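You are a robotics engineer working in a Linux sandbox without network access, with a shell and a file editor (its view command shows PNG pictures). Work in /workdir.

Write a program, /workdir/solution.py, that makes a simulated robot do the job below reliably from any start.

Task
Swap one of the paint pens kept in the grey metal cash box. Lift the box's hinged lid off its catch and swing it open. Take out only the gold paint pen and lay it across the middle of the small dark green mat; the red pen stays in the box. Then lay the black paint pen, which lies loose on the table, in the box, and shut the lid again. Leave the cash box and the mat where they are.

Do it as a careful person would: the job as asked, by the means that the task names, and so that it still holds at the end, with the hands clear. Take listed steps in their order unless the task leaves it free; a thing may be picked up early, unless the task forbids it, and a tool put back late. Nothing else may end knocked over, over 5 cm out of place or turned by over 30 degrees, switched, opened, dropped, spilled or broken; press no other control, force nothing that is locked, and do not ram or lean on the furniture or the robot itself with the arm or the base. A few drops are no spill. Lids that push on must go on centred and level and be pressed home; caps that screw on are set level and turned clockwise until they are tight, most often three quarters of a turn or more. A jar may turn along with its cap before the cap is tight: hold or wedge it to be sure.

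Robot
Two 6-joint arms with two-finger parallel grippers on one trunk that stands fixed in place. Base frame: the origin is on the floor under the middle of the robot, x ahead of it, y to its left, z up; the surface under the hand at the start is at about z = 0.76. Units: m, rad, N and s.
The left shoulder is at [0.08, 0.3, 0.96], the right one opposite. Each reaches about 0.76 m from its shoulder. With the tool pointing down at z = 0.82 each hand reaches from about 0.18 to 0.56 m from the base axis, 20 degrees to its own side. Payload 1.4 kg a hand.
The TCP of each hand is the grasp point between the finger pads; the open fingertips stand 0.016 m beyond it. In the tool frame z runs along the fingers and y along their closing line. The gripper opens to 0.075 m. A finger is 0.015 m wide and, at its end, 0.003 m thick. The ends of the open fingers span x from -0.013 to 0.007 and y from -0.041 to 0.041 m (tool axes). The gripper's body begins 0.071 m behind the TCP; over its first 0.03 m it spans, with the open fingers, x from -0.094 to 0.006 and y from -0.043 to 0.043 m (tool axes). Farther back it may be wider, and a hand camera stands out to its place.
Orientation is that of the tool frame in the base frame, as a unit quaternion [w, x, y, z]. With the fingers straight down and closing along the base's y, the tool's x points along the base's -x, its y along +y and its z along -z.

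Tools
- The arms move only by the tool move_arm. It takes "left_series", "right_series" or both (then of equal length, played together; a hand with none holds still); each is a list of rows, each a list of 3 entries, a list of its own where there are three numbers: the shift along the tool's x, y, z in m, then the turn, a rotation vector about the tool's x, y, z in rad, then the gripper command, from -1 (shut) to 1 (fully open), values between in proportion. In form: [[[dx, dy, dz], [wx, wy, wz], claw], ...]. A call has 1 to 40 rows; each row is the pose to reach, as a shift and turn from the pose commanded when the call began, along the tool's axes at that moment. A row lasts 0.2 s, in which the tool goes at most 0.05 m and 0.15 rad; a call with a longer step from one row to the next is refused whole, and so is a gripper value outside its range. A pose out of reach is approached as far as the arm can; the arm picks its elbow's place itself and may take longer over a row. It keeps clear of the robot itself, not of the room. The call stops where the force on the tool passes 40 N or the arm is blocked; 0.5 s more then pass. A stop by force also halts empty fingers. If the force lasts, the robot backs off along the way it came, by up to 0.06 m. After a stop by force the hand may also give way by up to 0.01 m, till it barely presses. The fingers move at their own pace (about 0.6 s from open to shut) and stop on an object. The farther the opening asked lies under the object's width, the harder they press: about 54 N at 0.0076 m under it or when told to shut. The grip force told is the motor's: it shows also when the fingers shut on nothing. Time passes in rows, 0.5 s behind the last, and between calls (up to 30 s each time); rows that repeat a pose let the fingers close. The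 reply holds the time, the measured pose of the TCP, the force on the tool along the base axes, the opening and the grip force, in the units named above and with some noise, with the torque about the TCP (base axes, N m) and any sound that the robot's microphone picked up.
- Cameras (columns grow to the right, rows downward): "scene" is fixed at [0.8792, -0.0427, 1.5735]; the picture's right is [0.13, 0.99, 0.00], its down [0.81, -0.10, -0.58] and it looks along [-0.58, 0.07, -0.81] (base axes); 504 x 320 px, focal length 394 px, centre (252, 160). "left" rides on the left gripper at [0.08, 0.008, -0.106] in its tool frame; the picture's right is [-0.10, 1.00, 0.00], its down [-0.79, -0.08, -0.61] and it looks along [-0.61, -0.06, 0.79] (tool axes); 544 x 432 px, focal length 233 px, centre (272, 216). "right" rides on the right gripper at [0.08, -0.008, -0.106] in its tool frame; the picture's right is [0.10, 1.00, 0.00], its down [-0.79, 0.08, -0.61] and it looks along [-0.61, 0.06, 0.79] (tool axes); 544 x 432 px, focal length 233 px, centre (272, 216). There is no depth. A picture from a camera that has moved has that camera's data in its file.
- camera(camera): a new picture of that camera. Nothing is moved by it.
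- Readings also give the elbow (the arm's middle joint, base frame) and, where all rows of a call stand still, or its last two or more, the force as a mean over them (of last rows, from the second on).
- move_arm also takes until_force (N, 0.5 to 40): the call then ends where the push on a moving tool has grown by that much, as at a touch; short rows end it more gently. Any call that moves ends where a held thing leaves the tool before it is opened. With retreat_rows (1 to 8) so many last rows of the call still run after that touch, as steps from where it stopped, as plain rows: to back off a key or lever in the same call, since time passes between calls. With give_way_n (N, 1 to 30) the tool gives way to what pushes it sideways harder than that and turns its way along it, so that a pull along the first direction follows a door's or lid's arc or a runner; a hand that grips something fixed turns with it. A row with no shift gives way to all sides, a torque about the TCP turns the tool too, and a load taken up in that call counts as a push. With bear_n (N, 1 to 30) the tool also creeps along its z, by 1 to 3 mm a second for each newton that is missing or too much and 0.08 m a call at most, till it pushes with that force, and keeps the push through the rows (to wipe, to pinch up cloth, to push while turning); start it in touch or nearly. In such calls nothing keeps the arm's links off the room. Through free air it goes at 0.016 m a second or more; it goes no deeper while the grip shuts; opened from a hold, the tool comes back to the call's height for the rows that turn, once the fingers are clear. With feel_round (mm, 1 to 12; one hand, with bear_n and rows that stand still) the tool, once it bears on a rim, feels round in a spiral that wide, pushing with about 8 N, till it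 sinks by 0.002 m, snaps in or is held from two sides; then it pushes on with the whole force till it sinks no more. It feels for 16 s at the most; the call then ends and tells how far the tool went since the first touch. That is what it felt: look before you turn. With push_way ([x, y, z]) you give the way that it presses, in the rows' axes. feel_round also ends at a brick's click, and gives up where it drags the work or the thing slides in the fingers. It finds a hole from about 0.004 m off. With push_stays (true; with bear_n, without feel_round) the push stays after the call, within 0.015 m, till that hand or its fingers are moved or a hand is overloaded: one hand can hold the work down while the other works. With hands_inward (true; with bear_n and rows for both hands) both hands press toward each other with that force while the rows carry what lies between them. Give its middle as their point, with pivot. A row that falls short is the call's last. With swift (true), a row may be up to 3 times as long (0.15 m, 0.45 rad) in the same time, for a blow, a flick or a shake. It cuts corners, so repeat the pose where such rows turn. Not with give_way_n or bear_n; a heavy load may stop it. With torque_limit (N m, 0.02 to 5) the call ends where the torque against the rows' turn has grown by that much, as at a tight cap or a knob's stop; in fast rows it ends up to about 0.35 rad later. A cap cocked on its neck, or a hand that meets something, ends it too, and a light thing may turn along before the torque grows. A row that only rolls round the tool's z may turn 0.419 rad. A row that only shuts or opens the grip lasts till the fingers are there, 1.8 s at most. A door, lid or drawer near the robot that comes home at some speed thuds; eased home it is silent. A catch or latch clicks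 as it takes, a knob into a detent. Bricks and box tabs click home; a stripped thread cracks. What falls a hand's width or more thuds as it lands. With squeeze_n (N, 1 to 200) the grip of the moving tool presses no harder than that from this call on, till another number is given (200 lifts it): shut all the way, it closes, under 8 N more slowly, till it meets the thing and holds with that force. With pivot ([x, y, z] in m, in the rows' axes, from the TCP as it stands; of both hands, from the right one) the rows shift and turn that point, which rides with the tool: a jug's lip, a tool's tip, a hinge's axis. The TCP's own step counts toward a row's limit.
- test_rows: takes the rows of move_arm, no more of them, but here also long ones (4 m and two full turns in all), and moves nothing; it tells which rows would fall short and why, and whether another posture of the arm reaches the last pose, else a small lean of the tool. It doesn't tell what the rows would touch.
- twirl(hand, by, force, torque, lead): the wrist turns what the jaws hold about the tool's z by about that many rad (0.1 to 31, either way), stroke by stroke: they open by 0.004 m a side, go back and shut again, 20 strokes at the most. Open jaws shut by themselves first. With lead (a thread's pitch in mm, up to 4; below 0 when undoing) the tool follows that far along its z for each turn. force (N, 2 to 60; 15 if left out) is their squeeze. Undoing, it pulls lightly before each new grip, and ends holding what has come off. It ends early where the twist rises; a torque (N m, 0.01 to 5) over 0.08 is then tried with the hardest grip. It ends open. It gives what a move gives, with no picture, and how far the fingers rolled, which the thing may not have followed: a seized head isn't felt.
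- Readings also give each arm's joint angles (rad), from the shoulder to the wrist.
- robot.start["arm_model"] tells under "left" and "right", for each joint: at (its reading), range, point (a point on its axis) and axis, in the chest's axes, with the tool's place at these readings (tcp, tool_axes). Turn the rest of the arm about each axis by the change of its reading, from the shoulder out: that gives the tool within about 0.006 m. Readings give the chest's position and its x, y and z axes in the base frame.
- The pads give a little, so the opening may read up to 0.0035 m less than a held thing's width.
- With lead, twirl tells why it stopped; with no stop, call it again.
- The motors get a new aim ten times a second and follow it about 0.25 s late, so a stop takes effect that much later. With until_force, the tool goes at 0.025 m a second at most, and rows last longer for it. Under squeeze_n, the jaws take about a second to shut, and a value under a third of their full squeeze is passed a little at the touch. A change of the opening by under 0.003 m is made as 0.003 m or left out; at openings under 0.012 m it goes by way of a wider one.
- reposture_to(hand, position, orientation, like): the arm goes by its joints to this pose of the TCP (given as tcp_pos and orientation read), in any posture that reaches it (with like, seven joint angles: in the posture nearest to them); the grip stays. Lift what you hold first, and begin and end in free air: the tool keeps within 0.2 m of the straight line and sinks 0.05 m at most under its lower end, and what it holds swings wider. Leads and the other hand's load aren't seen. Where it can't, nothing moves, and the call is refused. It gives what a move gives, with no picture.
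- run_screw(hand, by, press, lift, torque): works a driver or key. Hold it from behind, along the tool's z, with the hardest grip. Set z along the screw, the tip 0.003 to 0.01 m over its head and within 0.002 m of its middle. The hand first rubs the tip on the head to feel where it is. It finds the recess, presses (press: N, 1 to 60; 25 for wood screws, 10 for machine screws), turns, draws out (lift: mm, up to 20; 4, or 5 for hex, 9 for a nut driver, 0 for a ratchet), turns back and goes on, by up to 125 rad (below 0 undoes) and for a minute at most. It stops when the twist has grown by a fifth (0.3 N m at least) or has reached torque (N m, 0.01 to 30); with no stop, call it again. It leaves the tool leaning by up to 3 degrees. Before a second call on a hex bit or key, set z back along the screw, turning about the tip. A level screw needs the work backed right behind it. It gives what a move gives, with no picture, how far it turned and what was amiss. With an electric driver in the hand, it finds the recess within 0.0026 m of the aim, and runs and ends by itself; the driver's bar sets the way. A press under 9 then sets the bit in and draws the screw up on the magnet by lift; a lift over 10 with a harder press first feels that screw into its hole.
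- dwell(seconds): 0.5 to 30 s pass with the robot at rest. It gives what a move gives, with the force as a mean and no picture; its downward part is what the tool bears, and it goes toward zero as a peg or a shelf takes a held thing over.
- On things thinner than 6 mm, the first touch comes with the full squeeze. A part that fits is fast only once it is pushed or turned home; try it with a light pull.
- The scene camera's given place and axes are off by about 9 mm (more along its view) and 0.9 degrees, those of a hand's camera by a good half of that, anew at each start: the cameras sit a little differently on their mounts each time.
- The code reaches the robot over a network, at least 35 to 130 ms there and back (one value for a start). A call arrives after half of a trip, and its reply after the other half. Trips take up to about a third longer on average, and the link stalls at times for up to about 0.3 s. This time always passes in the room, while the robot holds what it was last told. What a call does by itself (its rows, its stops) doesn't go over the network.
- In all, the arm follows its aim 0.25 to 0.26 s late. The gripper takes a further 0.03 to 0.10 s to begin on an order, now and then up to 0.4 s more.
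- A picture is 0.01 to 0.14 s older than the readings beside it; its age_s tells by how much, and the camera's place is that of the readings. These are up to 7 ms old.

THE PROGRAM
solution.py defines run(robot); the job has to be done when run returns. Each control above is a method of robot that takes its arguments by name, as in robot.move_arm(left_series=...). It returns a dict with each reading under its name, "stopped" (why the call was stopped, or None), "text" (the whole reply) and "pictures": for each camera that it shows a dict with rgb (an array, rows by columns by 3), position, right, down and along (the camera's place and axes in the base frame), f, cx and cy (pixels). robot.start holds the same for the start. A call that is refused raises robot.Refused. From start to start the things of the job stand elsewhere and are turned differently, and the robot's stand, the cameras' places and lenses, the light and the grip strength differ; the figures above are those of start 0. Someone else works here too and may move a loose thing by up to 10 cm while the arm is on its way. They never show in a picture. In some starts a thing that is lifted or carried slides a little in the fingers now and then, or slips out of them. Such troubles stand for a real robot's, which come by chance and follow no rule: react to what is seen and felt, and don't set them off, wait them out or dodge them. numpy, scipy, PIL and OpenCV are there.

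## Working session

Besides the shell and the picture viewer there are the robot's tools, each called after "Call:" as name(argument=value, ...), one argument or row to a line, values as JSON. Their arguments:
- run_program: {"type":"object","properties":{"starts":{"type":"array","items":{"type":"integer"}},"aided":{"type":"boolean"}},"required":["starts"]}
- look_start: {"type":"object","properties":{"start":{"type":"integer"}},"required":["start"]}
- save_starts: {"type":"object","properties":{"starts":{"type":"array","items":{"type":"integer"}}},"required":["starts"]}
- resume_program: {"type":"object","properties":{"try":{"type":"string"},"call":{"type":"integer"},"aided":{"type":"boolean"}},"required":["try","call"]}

Start 0 reads:
clock: 0.0
left_tcp_pos: [0.3969, 0.2995, 0.886]
left_orientation: [0.0, 0.004, 1.0, 0.003]
left_wrist_force: [-0.8, -0.5, -0.4]
left_torque: [0.0, 0.01, 0.0]
left_finger_gap: 0.0749
left_grasp_force: 0.0
left_joint angles: [0.005, 0.464, 0.0, 1.627, 1.051, 1.576, -0.003]
left_elbow: [0.1979, 0.2992, 1.1961]
right_tcp_pos: [0.3978, -0.2992, 0.8847]
right_orientation: [0.002, -0.005, 1.0, -0.003]
right_wrist_force: [-0.4, -0.3, 0.4]
right_torque: [0.03, 0.03, 0.0]
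right_finger_gap: 0.0749
right_grasp_force: 0.0
right_joint angles: [0.005, 0.468, 0.0, 1.628, 1.044, 1.576, -0.005]
right_elbow: [0.1989, -0.2991, 1.196]
chest position: [0.0001, 0.0001, 0.9602]
chest axes: [[1.0, 0.0, 0.0], [0.0, 1.0, 0.0], [0.0, 0.0, 1.0]]
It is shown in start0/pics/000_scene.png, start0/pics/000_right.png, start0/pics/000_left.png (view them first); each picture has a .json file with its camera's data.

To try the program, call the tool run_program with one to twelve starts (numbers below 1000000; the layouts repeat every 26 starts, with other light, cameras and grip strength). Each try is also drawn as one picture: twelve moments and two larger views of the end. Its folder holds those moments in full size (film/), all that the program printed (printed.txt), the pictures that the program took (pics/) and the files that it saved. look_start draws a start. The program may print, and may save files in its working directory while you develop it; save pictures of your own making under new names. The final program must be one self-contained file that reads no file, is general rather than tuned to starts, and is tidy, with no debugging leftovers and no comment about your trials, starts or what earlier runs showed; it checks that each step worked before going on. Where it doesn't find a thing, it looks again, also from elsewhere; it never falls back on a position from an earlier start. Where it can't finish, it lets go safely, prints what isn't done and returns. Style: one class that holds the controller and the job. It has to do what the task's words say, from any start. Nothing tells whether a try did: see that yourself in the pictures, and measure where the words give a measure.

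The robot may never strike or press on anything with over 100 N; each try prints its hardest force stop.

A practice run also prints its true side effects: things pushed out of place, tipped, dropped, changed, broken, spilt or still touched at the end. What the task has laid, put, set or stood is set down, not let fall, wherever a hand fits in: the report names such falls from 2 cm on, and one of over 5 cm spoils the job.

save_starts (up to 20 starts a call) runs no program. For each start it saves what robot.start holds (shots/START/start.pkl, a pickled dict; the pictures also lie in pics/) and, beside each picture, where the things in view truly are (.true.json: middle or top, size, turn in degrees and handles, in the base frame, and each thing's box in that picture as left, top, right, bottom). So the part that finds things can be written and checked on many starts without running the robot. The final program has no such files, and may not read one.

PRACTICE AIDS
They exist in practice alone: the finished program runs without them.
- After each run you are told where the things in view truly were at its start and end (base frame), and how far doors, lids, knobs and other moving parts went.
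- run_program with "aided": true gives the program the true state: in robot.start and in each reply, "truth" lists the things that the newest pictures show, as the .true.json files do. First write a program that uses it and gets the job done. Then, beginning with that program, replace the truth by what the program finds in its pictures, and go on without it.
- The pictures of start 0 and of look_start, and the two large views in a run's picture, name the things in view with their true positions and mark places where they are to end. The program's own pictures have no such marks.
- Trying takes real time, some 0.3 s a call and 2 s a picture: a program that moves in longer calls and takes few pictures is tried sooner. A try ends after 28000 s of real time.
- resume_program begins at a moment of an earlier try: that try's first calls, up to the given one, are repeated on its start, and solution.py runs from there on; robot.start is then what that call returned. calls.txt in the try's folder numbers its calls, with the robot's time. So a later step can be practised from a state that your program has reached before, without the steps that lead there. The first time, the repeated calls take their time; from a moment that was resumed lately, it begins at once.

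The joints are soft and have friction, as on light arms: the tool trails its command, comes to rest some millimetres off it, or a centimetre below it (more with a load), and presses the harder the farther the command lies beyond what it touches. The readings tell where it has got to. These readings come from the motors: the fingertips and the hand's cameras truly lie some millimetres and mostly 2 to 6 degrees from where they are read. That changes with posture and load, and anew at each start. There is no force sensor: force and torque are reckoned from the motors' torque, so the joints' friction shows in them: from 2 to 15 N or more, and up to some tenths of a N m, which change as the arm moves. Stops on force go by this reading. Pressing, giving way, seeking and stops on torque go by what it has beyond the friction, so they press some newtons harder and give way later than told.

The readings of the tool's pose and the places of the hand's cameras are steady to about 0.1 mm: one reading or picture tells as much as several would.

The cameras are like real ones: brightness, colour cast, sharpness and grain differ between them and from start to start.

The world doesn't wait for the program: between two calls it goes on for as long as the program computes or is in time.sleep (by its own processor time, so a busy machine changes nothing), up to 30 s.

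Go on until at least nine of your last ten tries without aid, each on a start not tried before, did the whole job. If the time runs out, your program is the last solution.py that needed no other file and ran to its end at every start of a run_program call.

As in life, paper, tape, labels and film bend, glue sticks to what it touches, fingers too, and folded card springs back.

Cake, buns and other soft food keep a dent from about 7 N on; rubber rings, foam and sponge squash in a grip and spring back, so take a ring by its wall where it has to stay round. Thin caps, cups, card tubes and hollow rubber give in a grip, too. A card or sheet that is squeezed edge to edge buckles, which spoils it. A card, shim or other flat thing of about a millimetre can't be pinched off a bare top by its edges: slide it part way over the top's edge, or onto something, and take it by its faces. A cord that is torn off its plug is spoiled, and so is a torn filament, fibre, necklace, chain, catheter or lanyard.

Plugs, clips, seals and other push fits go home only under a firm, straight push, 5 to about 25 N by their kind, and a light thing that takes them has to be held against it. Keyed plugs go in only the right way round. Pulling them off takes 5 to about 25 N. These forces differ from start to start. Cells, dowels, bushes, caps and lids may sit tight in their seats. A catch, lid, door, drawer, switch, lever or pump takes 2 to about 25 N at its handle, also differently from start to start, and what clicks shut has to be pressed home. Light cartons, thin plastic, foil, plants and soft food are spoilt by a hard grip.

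```bash
cd /workdir; ls -laR . | head -50; cat start0/pics/*.json; nproc; python3 -V
```

```text
.:
total 16
drwxr-xr-x  4 agent agent 4096 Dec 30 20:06 .
drwxr-xr-x 22 root  root  4096 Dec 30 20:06 ..
drwxr-xr-x  2 agent agent 4096 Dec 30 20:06 pics
drwxr-xr-x  3 agent agent 4096 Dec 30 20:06 start0

./pics:
total 8
drwxr-xr-x 2 agent agent 4096 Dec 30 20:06 .
drwxr-xr-x 4 agent agent 4096 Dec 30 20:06 ..

./start0:
total 12
drwxr-xr-x 3 agent agent 4096 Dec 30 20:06 .
drwxr-xr-x 4 agent agent 4096 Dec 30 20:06 ..
drwxr-xr-x 2 agent agent 4096 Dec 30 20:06 pics

./start0/pics:
total 860
drwxr-xr-x 2 agent agent   4096 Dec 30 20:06 .
drwxr-xr-x 3 agent agent   4096 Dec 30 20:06 ..
-rw-r--r-- 1 agent agent    198 Jan  1  1970 000_left.json
-rw-r--r-- 1 agent agent 271522 Jan  1  1970 000_left.png
-rw-r--r-- 1 agent agent    197 Jan  1  1970 000_right.json
-rw-r--r-- 1 agent agent 328824 Jan  1  1970 000_right.png
-rw-r--r-- 1 agent agent    196 Jan  1  1970 000_scene.json
-rw-r--r-- 1 agent agent 251536 Jan  1  1970 000_scene.png
{"position": [0.318, 0.3075, 0.9931], "right": [0.1064, 0.9944, 0.0056], "down": [0.7856, -0.0875, 0.6126], "along": [0.6095, -0.0607, -0.7905], "f": 232.9, "cx": 272.0, "cy": 216.0, "age_s": 0.114}{"position": [0.3169, -0.3074, 0.99], "right": [-0.1087, 0.994, -0.0063], "down": [0.7838, 0.0896, 0.6145], "along": [0.6114, 0.0618, -0.7889], "f": 232.9, "cx": 272.0, "cy": 216.0, "age_s": 0.099}{"position": [0.8792, -0.0427, 1.5735], "right": [0.1253, 0.9921, 0.0], "down": [0.8076, -0.102, -0.5809], "along": [-0.5763, 0.0728, -0.814], "f": 394.2, "cx": 252.0, "cy": 160.0, "age_s": 0.122}2
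Python 3.13.15
```

View /workdir/start0/pics/000_scene.png

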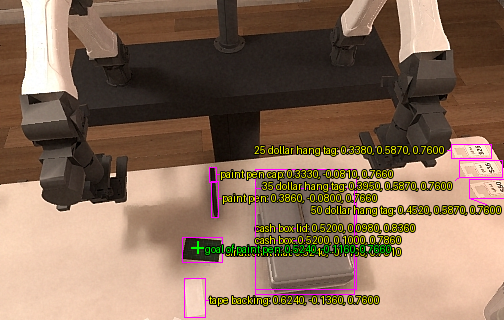

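View /workdir/start0/pics/000_right.png

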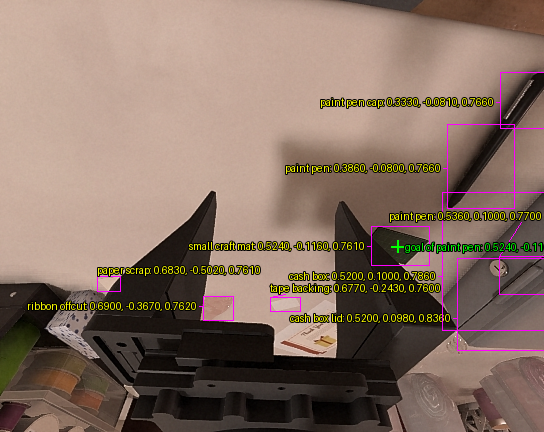

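View /workdir/start0/pics/000_left.png

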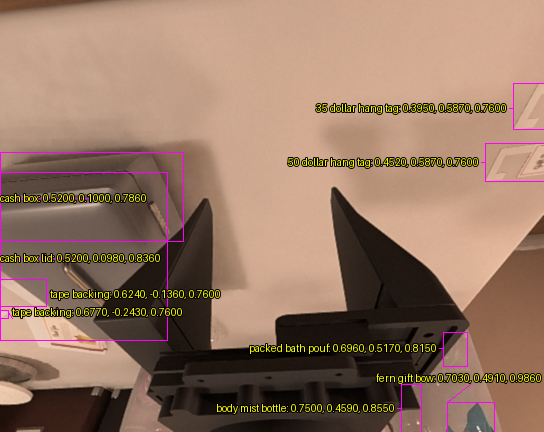

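Call:
save_starts(
  starts=[0,1,2,3,4,5,6,7,8,9,10,11,12,13,14,15,16,17,18,19],
)

```text
shots/0: start.pkl, pics/000_scene.true.json, pics/000_right.true.json, pics/000_left.true.json
shots/1: start.pkl, pics/000_scene.true.json, pics/000_right.true.json, pics/000_left.true.json
shots/2: start.pkl, pics/000_scene.true.json, pics/000_right.true.json, pics/000_left.true.json
shots/3: start.pkl, pics/000_scene.true.json, pics/000_right.true.json, pics/000_left.true.json
shots/4: start.pkl, pics/000_scene.true.json, pics/000_right.true.json, pics/000_left.true.json
shots/5: start.pkl, pics/000_scene.true.json, pics/000_right.true.json, pics/000_left.true.json
shots/6: start.pkl, pics/000_scene.true.json, pics/000_right.true.json, pics/000_left.true.json
shots/7: start.pkl, pics/000_scene.true.json, pics/000_right.true.json, pics/000_left.true.json
shots/8: start.pkl, pics/000_scene.true.json, pics/000_right.true.json, pics/000_left.true.json
shots/9: start.pkl, pics/000_scene.true.json, pics/000_right.true.json, pics/000_left.true.json
shots/10: start.pkl, pics/000_scene.true.json, pics/000_right.true.json, pics/000_left.true.json
shots/11: start.pkl, pics/000_scene.true.json, pics/000_right.true.json, pics/000_left.true.json
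shots/12: start.pkl, pics/000_scene.true.json, pics/000_right.true.json, pics/000_left.true.json
shots/13: start.pkl, pics/000_scene.true.json, pics/000_right.true.json, pics/000_left.true.json
shots/14: start.pkl, pics/000_scene.true.json, pics/000_right.true.json, pics/000_left.true.json
shots/15: start.pkl, pics/000_scene.true.json, pics/000_right.true.json, pics/000_left.true.json
shots/16: start.pkl, pics/000_scene.true.json, pics/000_right.true.json, pics/000_left.true.json
shots/17: start.pkl, pics/000_scene.true.json, pics/000_right.true.json, pics/000_left.true.json
shots/18: start.pkl, pics/000_scene.true.json, pics/000_right.true.json, pics/000_left.true.json
shots/19: start.pkl, pics/000_scene.true.json, pics/000_right.true.json, pics/000_left.true.json
```

Call:
look_start(
  start=1,
)

```text
clock: 0.0
left_tcp_pos: [0.3977, 0.3027, 0.8847]
left_orientation: [0.002, 0.0, 1.0, 0.003]
left_wrist_force: [-1.3, 0.3, -0.1]
left_torque: [0.0, -0.02, 0.01]
left_finger_gap: 0.0749
left_grasp_force: 0.1
left_joint angles: [-0.005, 0.466, 0.0, 1.628, 1.044, 1.576, -0.005]
left_elbow: [0.199, 0.3011, 1.196]
right_tcp_pos: [0.3988, -0.3026, 0.8837]
right_orientation: [0.003, 0.001, 1.0, -0.003]
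right_wrist_force: [-0.5, -0.1, -0.7]
right_torque: [-0.01, 0.0, -0.01]
right_finger_gap: 0.0749
right_grasp_force: 0.0
right_joint angles: [-0.003, 0.469, 0.0, 1.628, 1.038, 1.576, -0.003]
right_elbow: [0.199, -0.3009, 1.1951]
chest position: [0.0001, 0.0, 0.96]
chest axes: [[1.0, 0.0, 0.0], [0.0, 1.0, 0.0], [0.0, 0.0, 1.0]]
pictures: runs/002_start1/pics/000_scene.png, runs/002_start1/pics/000_right.png, runs/002_start1/pics/000_left.png
```

Call:
save_starts(
  starts=[20,21,22,23,24,25,26,27,28,29,30,31,32,33,34,35,36,37,38,39],
)

```text
shots/20: start.pkl, pics/000_scene.true.json, pics/000_right.true.json, pics/000_left.true.json
shots/21: start.pkl, pics/000_scene.true.json, pics/000_right.true.json, pics/000_left.true.json
shots/22: start.pkl, pics/000_scene.true.json, pics/000_right.true.json, pics/000_left.true.json
shots/23: start.pkl, pics/000_scene.true.json, pics/000_right.true.json, pics/000_left.true.json
shots/24: start.pkl, pics/000_scene.true.json, pics/000_right.true.json, pics/000_left.true.json
shots/25: start.pkl, pics/000_scene.true.json, pics/000_right.true.json, pics/000_left.true.json
shots/26: start.pkl, pics/000_scene.true.json, pics/000_right.true.json, pics/000_left.true.json
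shots/27: start.pkl, pics/000_scene.true.json, pics/000_right.true.json, pics/000_left.true.json
shots/28: start.pkl, pics/000_scene.true.json, pics/000_right.true.json, pics/000_left.true.json
shots/29: start.pkl, pics/000_scene.true.json, pics/000_right.true.json, pics/000_left.true.json
shots/30: start.pkl, pics/000_scene.true.json, pics/000_right.true.json, pics/000_left.true.json
shots/31: start.pkl, pics/000_scene.true.json, pics/000_right.true.json, pics/000_left.true.json
shots/32: start.pkl, pics/000_scene.true.json, pics/000_right.true.json, pics/000_left.true.json
shots/33: start.pkl, pics/000_scene.true.json, pics/000_right.true.json, pics/000_left.true.json
shots/34: start.pkl, pics/000_scene.true.json, pics/000_right.true.json, pics/000_left.true.json
shots/35: start.pkl, pics/000_scene.true.json, pics/000_right.true.json, pics/000_left.true.json
shots/36: start.pkl, pics/000_scene.true.json, pics/000_right.true.json, pics/000_left.true.json
shots/37: start.pkl, pics/000_scene.true.json, pics/000_right.true.json, pics/000_left.true.json
shots/38: start.pkl, pics/000_scene.true.json, pics/000_right.true.json, pics/000_left.true.json
shots/39: start.pkl, pics/000_scene.true.json, pics/000_right.true.json, pics/000_left.true.json
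```

```bash
cd /workdir; ls shots/0 shots/0/pics; cat shots/0/pics/000_scene.true.json; echo; cat shots/0/pics/000_right.true.json; python3 -c "
import pickle
d=pickle.load(open('shots/0/start.pkl','rb'))
for k,v in d.items():
    if k=='pictures':
        for c,p in v.items(): print(c,{a:(b if a!='rgb' else b.shape) for a,b in p.items()})
    else: print(k,repr(v))
"
```

```text
shots/0:
pics
start.pkl

shots/0/pics:
000_left.json
000_left.png
000_left.true.json
000_right.json
000_right.png
000_right.true.json
000_scene.json
000_scene.png
000_scene.true.json
{"time_s": 0.0, "things": [{"name": "cash box lid", "centre": [0.52, 0.098, 0.836], "handles": [[0.52, 0.013, 0.82]], "moves": "turns", "axis": [-1.0, 0.0, 0.0], "pivot": [0.52, 0.186, 0.814], "now": -0.0, "shut_open": [0.0, 105.0], "box": [255, 169, 356, 289]}, {"name": "small craft mat", "centre": [0.524, -0.116, 0.761], "size": [0.08, 0.05, 0.003], "yaw": 78.0, "tilt": 0, "foot_top_z": [0.76, 0.763], "box": [182, 237, 222, 262]}, {"name": "paint pen", "centre": [0.386, -0.08, 0.766], "size": [0.011, 0.011, 0.128], "yaw": -90.0, "tilt": 90, "foot_top_z": [0.76, 0.772], "box": [211, 181, 218, 217]}, {"name": "paint pen cap", "centre": [0.333, -0.081, 0.766], "size": [0.014, 0.013, 0.043], "yaw": -90.0, "tilt": 90, "foot_top_z": [0.76, 0.773], "box": [209, 167, 216, 182]}, {"name": "cash box", "centre": [0.52, 0.1, 0.786], "size": [0.25, 0.168, 0.053], "yaw": 0.0, "tilt": 0, "foot_top_z": [0.76, 0.813], "box": [255, 188, 354, 294]}, {"name": "paint pen", "centre": [0.536, 0.1, 0.77], "size": [0.011, 0.011, 0.128], "yaw": -90.0, "tilt": 90, "foot_top_z": [0.764, 0.776]}, {"name": "tape backing", "centre": [0.624, -0.136, 0.76], "corners": [[0.663, -0.152, 0.76], [0.66, -0.116, 0.76], [0.586, -0.12, 0.76], [0.588, -0.156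, 0.76]], "top_z": 0.76, "own_corners": [[0.66, -0.116, 0.76], [0.586, -0.12, 0.76], [0.588, -0.156, 0.76], [0.663, -0.152, 0.76]], "lies_open": 1.0, "box": [184, 278, 205, 317]}, {"name": "tape backing", "centre": [0.677, -0.243, 0.76], "corners": [[0.701, -0.255, 0.76], [0.68, -0.216, 0.76], [0.653, -0.23, 0.76], [0.674, -0.269, 0.76]], "top_z": 0.761, "own_corners": [[0.68, -0.216, 0.76], [0.653, -0.23, 0.76], [0.674, -0.269, 0.76], [0.701, -0.255, 0.76]], "lies_open": 1.0}, {"name": "35 dollar hang tag", "centre": [0.395, 0.587, 0.76], "size": [0.04, 0.001, 0.094], "yaw": 180.0, "tilt": 90, "foot_top_z": [0.76, 0.761], "box": [459, 160, 502, 177]}, {"name": "50 dollar hang tag", "centre": [0.452, 0.587, 0.76], "size": [0.04, 0.001, 0.094], "yaw": -177.0, "tilt": 90, "foot_top_z": [0.76, 0.761], "box": [469, 179, 504, 198]}, {"name": "25 dollar hang tag", "centre": [0.338, 0.587, 0.76], "size": [0.04, 0.001, 0.094], "yaw": 177.0, "tilt": 90, "foot_top_z": [0.76, 0.761], "box": [451, 144, 491, 158]}, {"name": "ribbon offcut", "centre": [0.69, -0.367, 0.762], "corners": [[0.739, -0.376, 0.77], [0.657, -0.335, 0.766], [0.662, -0.379, 0.764], [0.707, -0.407, 0.769]], "top_z": 0.77}, {"name": "paper scrap", "centre": [0.683, -0.502, 0.761], "corners": [[0.741, -0.504, 0.76], [0.729, -0.466, 0.76], [0.624, -0.5, 0.76], [0.636, -0.538, 0.76]], "top_z": 0.761, "own_corners": [[0.729, -0.466, 0.76], [0.624, -0.5, 0.76], [0.636, -0.538, 0.76], [0.741, -0.504, 0.76]], "lies_open": 1.0}, {"name": "packed bath pouf", "centre": [0.696, 0.517, 0.815], "size": [0.09, 0.047, 0.11], "yaw": -86.0, "tilt": 0, "foot_top_z": [0.76, 0.87]}, {"name": "fern gift bow", "centre": [0.703, 0.491, 0.986], "size": [0.092, 0.06, 0.13], "yaw": -88.0, "tilt": 2, "foot_top_z": [0.92, 1.052]}, {"name":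 "body mist bottle", "centre": [0.75, 0.459, 0.855], "size": [0.045, 0.045, 0.188], "yaw": -85.0, "tilt": 0, "foot_top_z": [0.76, 0.949]}]}
{"time_s": 0.0, "things": [{"name": "cash box lid", "centre": [0.52, 0.098, 0.836], "handles": [[0.52, 0.013, 0.82]], "moves": "turns", "axis": [-1.0, 0.0, 0.0], "pivot": [0.52, 0.186, 0.814], "now": -0.0, "shut_open": [0.0, 105.0], "box": [457, 258, 544, 350]}, {"name": "small craft mat", "centre": [0.524, -0.116, 0.761], "size": [0.08, 0.05, 0.003], "yaw": 78.0, "tilt": 0, "foot_top_z": [0.76, 0.763], "box": [371, 226, 429, 265]}, {"name": "paint pen", "centre": [0.386, -0.08, 0.766], "size": [0.011, 0.011, 0.128], "yaw": -90.0, "tilt": 90, "foot_top_z": [0.76, 0.772], "box": [447, 124, 514, 208]}, {"name": "paint pen cap", "centre": [0.333, -0.081, 0.766], "size": [0.014, 0.013, 0.043], "yaw": -90.0, "tilt": 90, "foot_top_z": [0.76, 0.773], "box": [500, 72, 544, 128]}, {"name": "cash box", "centre": [0.52, 0.1, 0.786], "size": [0.25, 0.168, 0.053], "yaw": 0.0, "tilt": 0, "foot_top_z": [0.76, 0.813], "box": [442, 192, 544, 330]}, {"name": "paint pen", "centre": [0.536, 0.1, 0.77], "size": [0.011, 0.011, 0.128], "yaw": -90.0, "tilt": 90, "foot_top_z": [0.764, 0.776], "box": [499, 256, 544, 294]}, {"name": "tape backing", "centre": [0.624, -0.136, 0.76], "corners": [[0.663, -0.152, 0.76], [0.66, -0.116, 0.76], [0.586, -0.12, 0.76], [0.588, -0.156, 0.76]], "top_z": 0.76, "own_corners": [[0.66, -0.116, 0.76], [0.586, -0.12, 0.76], [0.588, -0.156, 0.76], [0.663, -0.152, 0.76]], "lies_open": 1.0}, {"name": "tape backing", "centre": [0.677, -0.243, 0.76], "corners": [[0.701, -0.255, 0.76], [0.68, -0.216, 0.76], [0.653, -0.23, 0.76], [0.674, -0.269, 0.76]], "top_z": 0.761, "own_corners": [[0.68, -0.216, 0.76], [0.653, -0.23, 0.76], [0.674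, -0.269, 0.76], [0.701, -0.255, 0.76]], "lies_open": 1.0, "box": [270, 297, 300, 311]}, {"name": "35 dollar hang tag", "centre": [0.395, 0.587, 0.76], "size": [0.04, 0.001, 0.094], "yaw": 180.0, "tilt": 90, "foot_top_z": [0.76, 0.761]}, {"name": "50 dollar hang tag", "centre": [0.452, 0.587, 0.76], "size": [0.04, 0.001, 0.094], "yaw": -177.0, "tilt": 90, "foot_top_z": [0.76, 0.761]}, {"name": "25 dollar hang tag", "centre": [0.338, 0.587, 0.76], "size": [0.04, 0.001, 0.094], "yaw": 177.0, "tilt": 90, "foot_top_z": [0.76, 0.761]}, {"name": "ribbon offcut", "centre": [0.69, -0.367, 0.762], "corners": [[0.739, -0.376, 0.77], [0.657, -0.335, 0.766], [0.662, -0.379, 0.764], [0.707, -0.407, 0.769]], "top_z": 0.77, "box": [203, 296, 233, 320]}, {"name": "paper scrap", "centre": [0.683, -0.502, 0.761], "corners": [[0.741, -0.504, 0.76], [0.729, -0.466, 0.76], [0.624, -0.5, 0.76], [0.636, -0.538, 0.76]], "top_z": 0.761, "own_corners": [[0.729, -0.466, 0.76], [0.624, -0.5, 0.76], [0.636, -0.538, 0.76], [0.741, -0.504, 0.76]], "lies_open": 1.0, "box": [97, 276, 120, 291]}, {"name": "packed bath pouf", "centre": [0.696, 0.517, 0.815], "size": [0.09, 0.047, 0.11], "yaw": -86.0, "tilt": 0, "foot_top_z": [0.76, 0.87]}, {"name": "fern gift bow", "centre": [0.703, 0.491, 0.986], "size": [0.092, 0.06, 0.13], "yaw": -88.0, "tilt": 2, "foot_top_z": [0.92, 1.052]}, {"name": "body mist bottle", "centre": [0.75, 0.459, 0.855], "size": [0.045, 0.045, 0.188], "yaw": -85.0, "tilt": 0, "foot_top_z": [0.76, 0.949]}]}stopped None
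text 'clock: 0.0\nleft_tcp_pos: [0.3969, 0.2995, 0.886]\nleft_orientation: [0.0, 0.004, 1.0, 0.003]\nleft_wrist_force: [-0.8, -0.5, -0.4]\nleft_torque: [0.0, 0.01, 0.0]\nleft_finger_gap: 0.0749\nleft_grasp_force: 0.0\nleft_joint angles: [0.005, 0.464, 0.0, 1.627, 1.051, 1.576, -0.003]\nleft_elbow: [0.1979, 0.2992, 1.1961]\nright_tcp_pos: [0.3978, -0.2992, 0.8847]\nright_orientation: [0.002, -0.005, 1.0, -0.003]\nright_wrist_force: [-0.4, -0.3, 0.4]\nright_torque: [0.03, 0.03, 0.0]\nright_finger_gap: 0.0749\nright_grasp_force: 0.0\nright_joint angles: [0.005, 0.468, 0.0, 1.628, 1.044, 1.576, -0.005]\nright_elbow: [0.1989, -0.2991, 1.196]\nchest position: [0.0001, 0.0001, 0.9602]\nchest axes: [[1.0, 0.0, 0.0], [0.0, 1.0, 0.0], [0.0, 0.0, 1.0]]'
clock 0.0
left_tcp_pos [0.3969, 0.2995, 0.886]
left_orientation [0.0, 0.004, 1.0, 0.003]
left_wrist_force [-0.8, -0.5, -0.4]
left_torque [0.0, 0.01, 0.0]
left_finger_gap 0.0749
left_grasp_force 0.0
left_joint angles [0.005, 0.464, 0.0, 1.627, 1.051, 1.576, -0.003]
left_elbow [0.1979, 0.2992, 1.1961]
right_tcp_pos [0.3978, -0.2992, 0.8847]
right_orientation [0.002, -0.005, 1.0, -0.003]
right_wrist_force [-0.4, -0.3, 0.4]
right_torque [0.03, 0.03, 0.0]
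right_finger_gap 0.0749
right_grasp_force 0.0
right_joint angles [0.005, 0.468, 0.0, 1.628, 1.044, 1.576, -0.005]
right_elbow [0.1989, -0.2991, 1.196]
chest position [0.0001, 0.0001, 0.9602]
chest axes [[1.0, 0.0, 0.0], [0.0, 1.0, 0.0], [0.0, 0.0, 1.0]]
scene {'position': array([ 0.8792, -0.0427,  1.5735]), 'right': array([0.1253, 0.9921, 0.    ]), 'down': array([ 0.8076, -0.102 , -0.5809]), 'along': array([-0.5763,  0.0728, -0.814 ]), 'f': 394.2, 'cx': 252.0, 'cy': 160.0, 'age_s': 0.122, 'rgb': (320, 504, 3)}
right {'position': array([ 0.3169, -0.3074,  0.99  ]), 'right': array([-0.1087,  0.994 , -0.0063]), 'down': array([0.7838, 0.0896, 0.6145]), 'along': array([ 0.6114,  0.0618, -0.7889]), 'f': 232.9, 'cx': 272.0, 'cy': 216.0, 'age_s': 0.099, 'rgb': (432, 544, 3)}
left {'position': array([0.318 , 0.3075, 0.9931]), 'right': array([0.1064, 0.9944, 0.0056]), 'down': array([ 0.7856, -0.0875,  0.6126]), 'along': array([ 0.6095, -0.0607, -0.7905]), 'f': 232.9, 'cx': 272.0, 'cy': 216.0, 'age_s': 0.114, 'rgb': (432, 544, 3)}
arm_model {'left': {'at': [0.00559, 0.46443, 0.0, 1.62665, 1.04999, 1.57673, -0.00384], 'range': [[-2.58309, 3.01942], [-1.53589, 2.05949], [0.0, 0.0], [0.03491, 3.05433], [-1.53589, 1.53589], [0.03491, 3.10669], [-2.05949, 2.05949]], 'point': [[0.06, 0.3, -0.0409], [0.08, 0.2999, 0.0], [0.08, 0.2999, 0.0], [0.1982, 0.2992, 0.236], [0.4406, 0.2978, 0.1663], [0.4802, 0.2976, 0.0923], [0.4407, 0.2981, 0.057]], 'axis': [[0.0, 0.0, -1.0], [0.0056, 1.0, 0.0], [0.0, 0.0, 0.0], [0.0056, 1.0, 0.0], [0.0056, 1.0, 0.0], [1.0, -0.0056, 0.0006], [-0.0006, -0.006, 1.0]], 'slides': [False, False, False, False, False, False, False], 'tcp': [0.3968, 0.2993, -0.074], 'tool_axes': [[-1.0, 0.0095, -0.0006], [0.0095, 0.9999, 0.006], [0.0006, 0.006, -1.0]]}, 'right': {'at': [0.00541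, 0.46775, 0.0, 1.62769, 1.04318, 1.57638, -0.00541], 'range': [[-2.58309, 3.01942], [-1.53589, 2.05949], [0.0, 0.0], [0.03491, 3.05433], [-1.53589, 1.53589], [0.03491, 3.10669], [-2.05949, 2.05949]], 'point': [[0.06, -0.3, -0.0409], [0.08, -0.2999, 0.0], [0.08, -0.2999, 0.0], [0.199, -0.2992, 0.2357], [0.4411, -0.2979, 0.1649], [0.4808, -0.2978, 0.091], [0.4415, -0.2982, 0.0556]], 'axis': [[0.0, 0.0, 1.0], [-0.0053, 1.0, 0.0], [0.0, 0.0, 0.0], [-0.0053, 1.0, 0.0], [-0.0053, 1.0, 0.0], [-1.0, -0.0053, -0.0031], [0.0031, -0.0056, -1.0]], 'slides': [False, False, False, False, False, False, False], 'tcp': [0.3979, -0.2994, -0.0755], 'tool_axes': [[-0.9999, -0.0108, -0.0031], [-0.0108, 0.9999, -0.0056], [0.0031, -0.0056, -1.0]]}}
```

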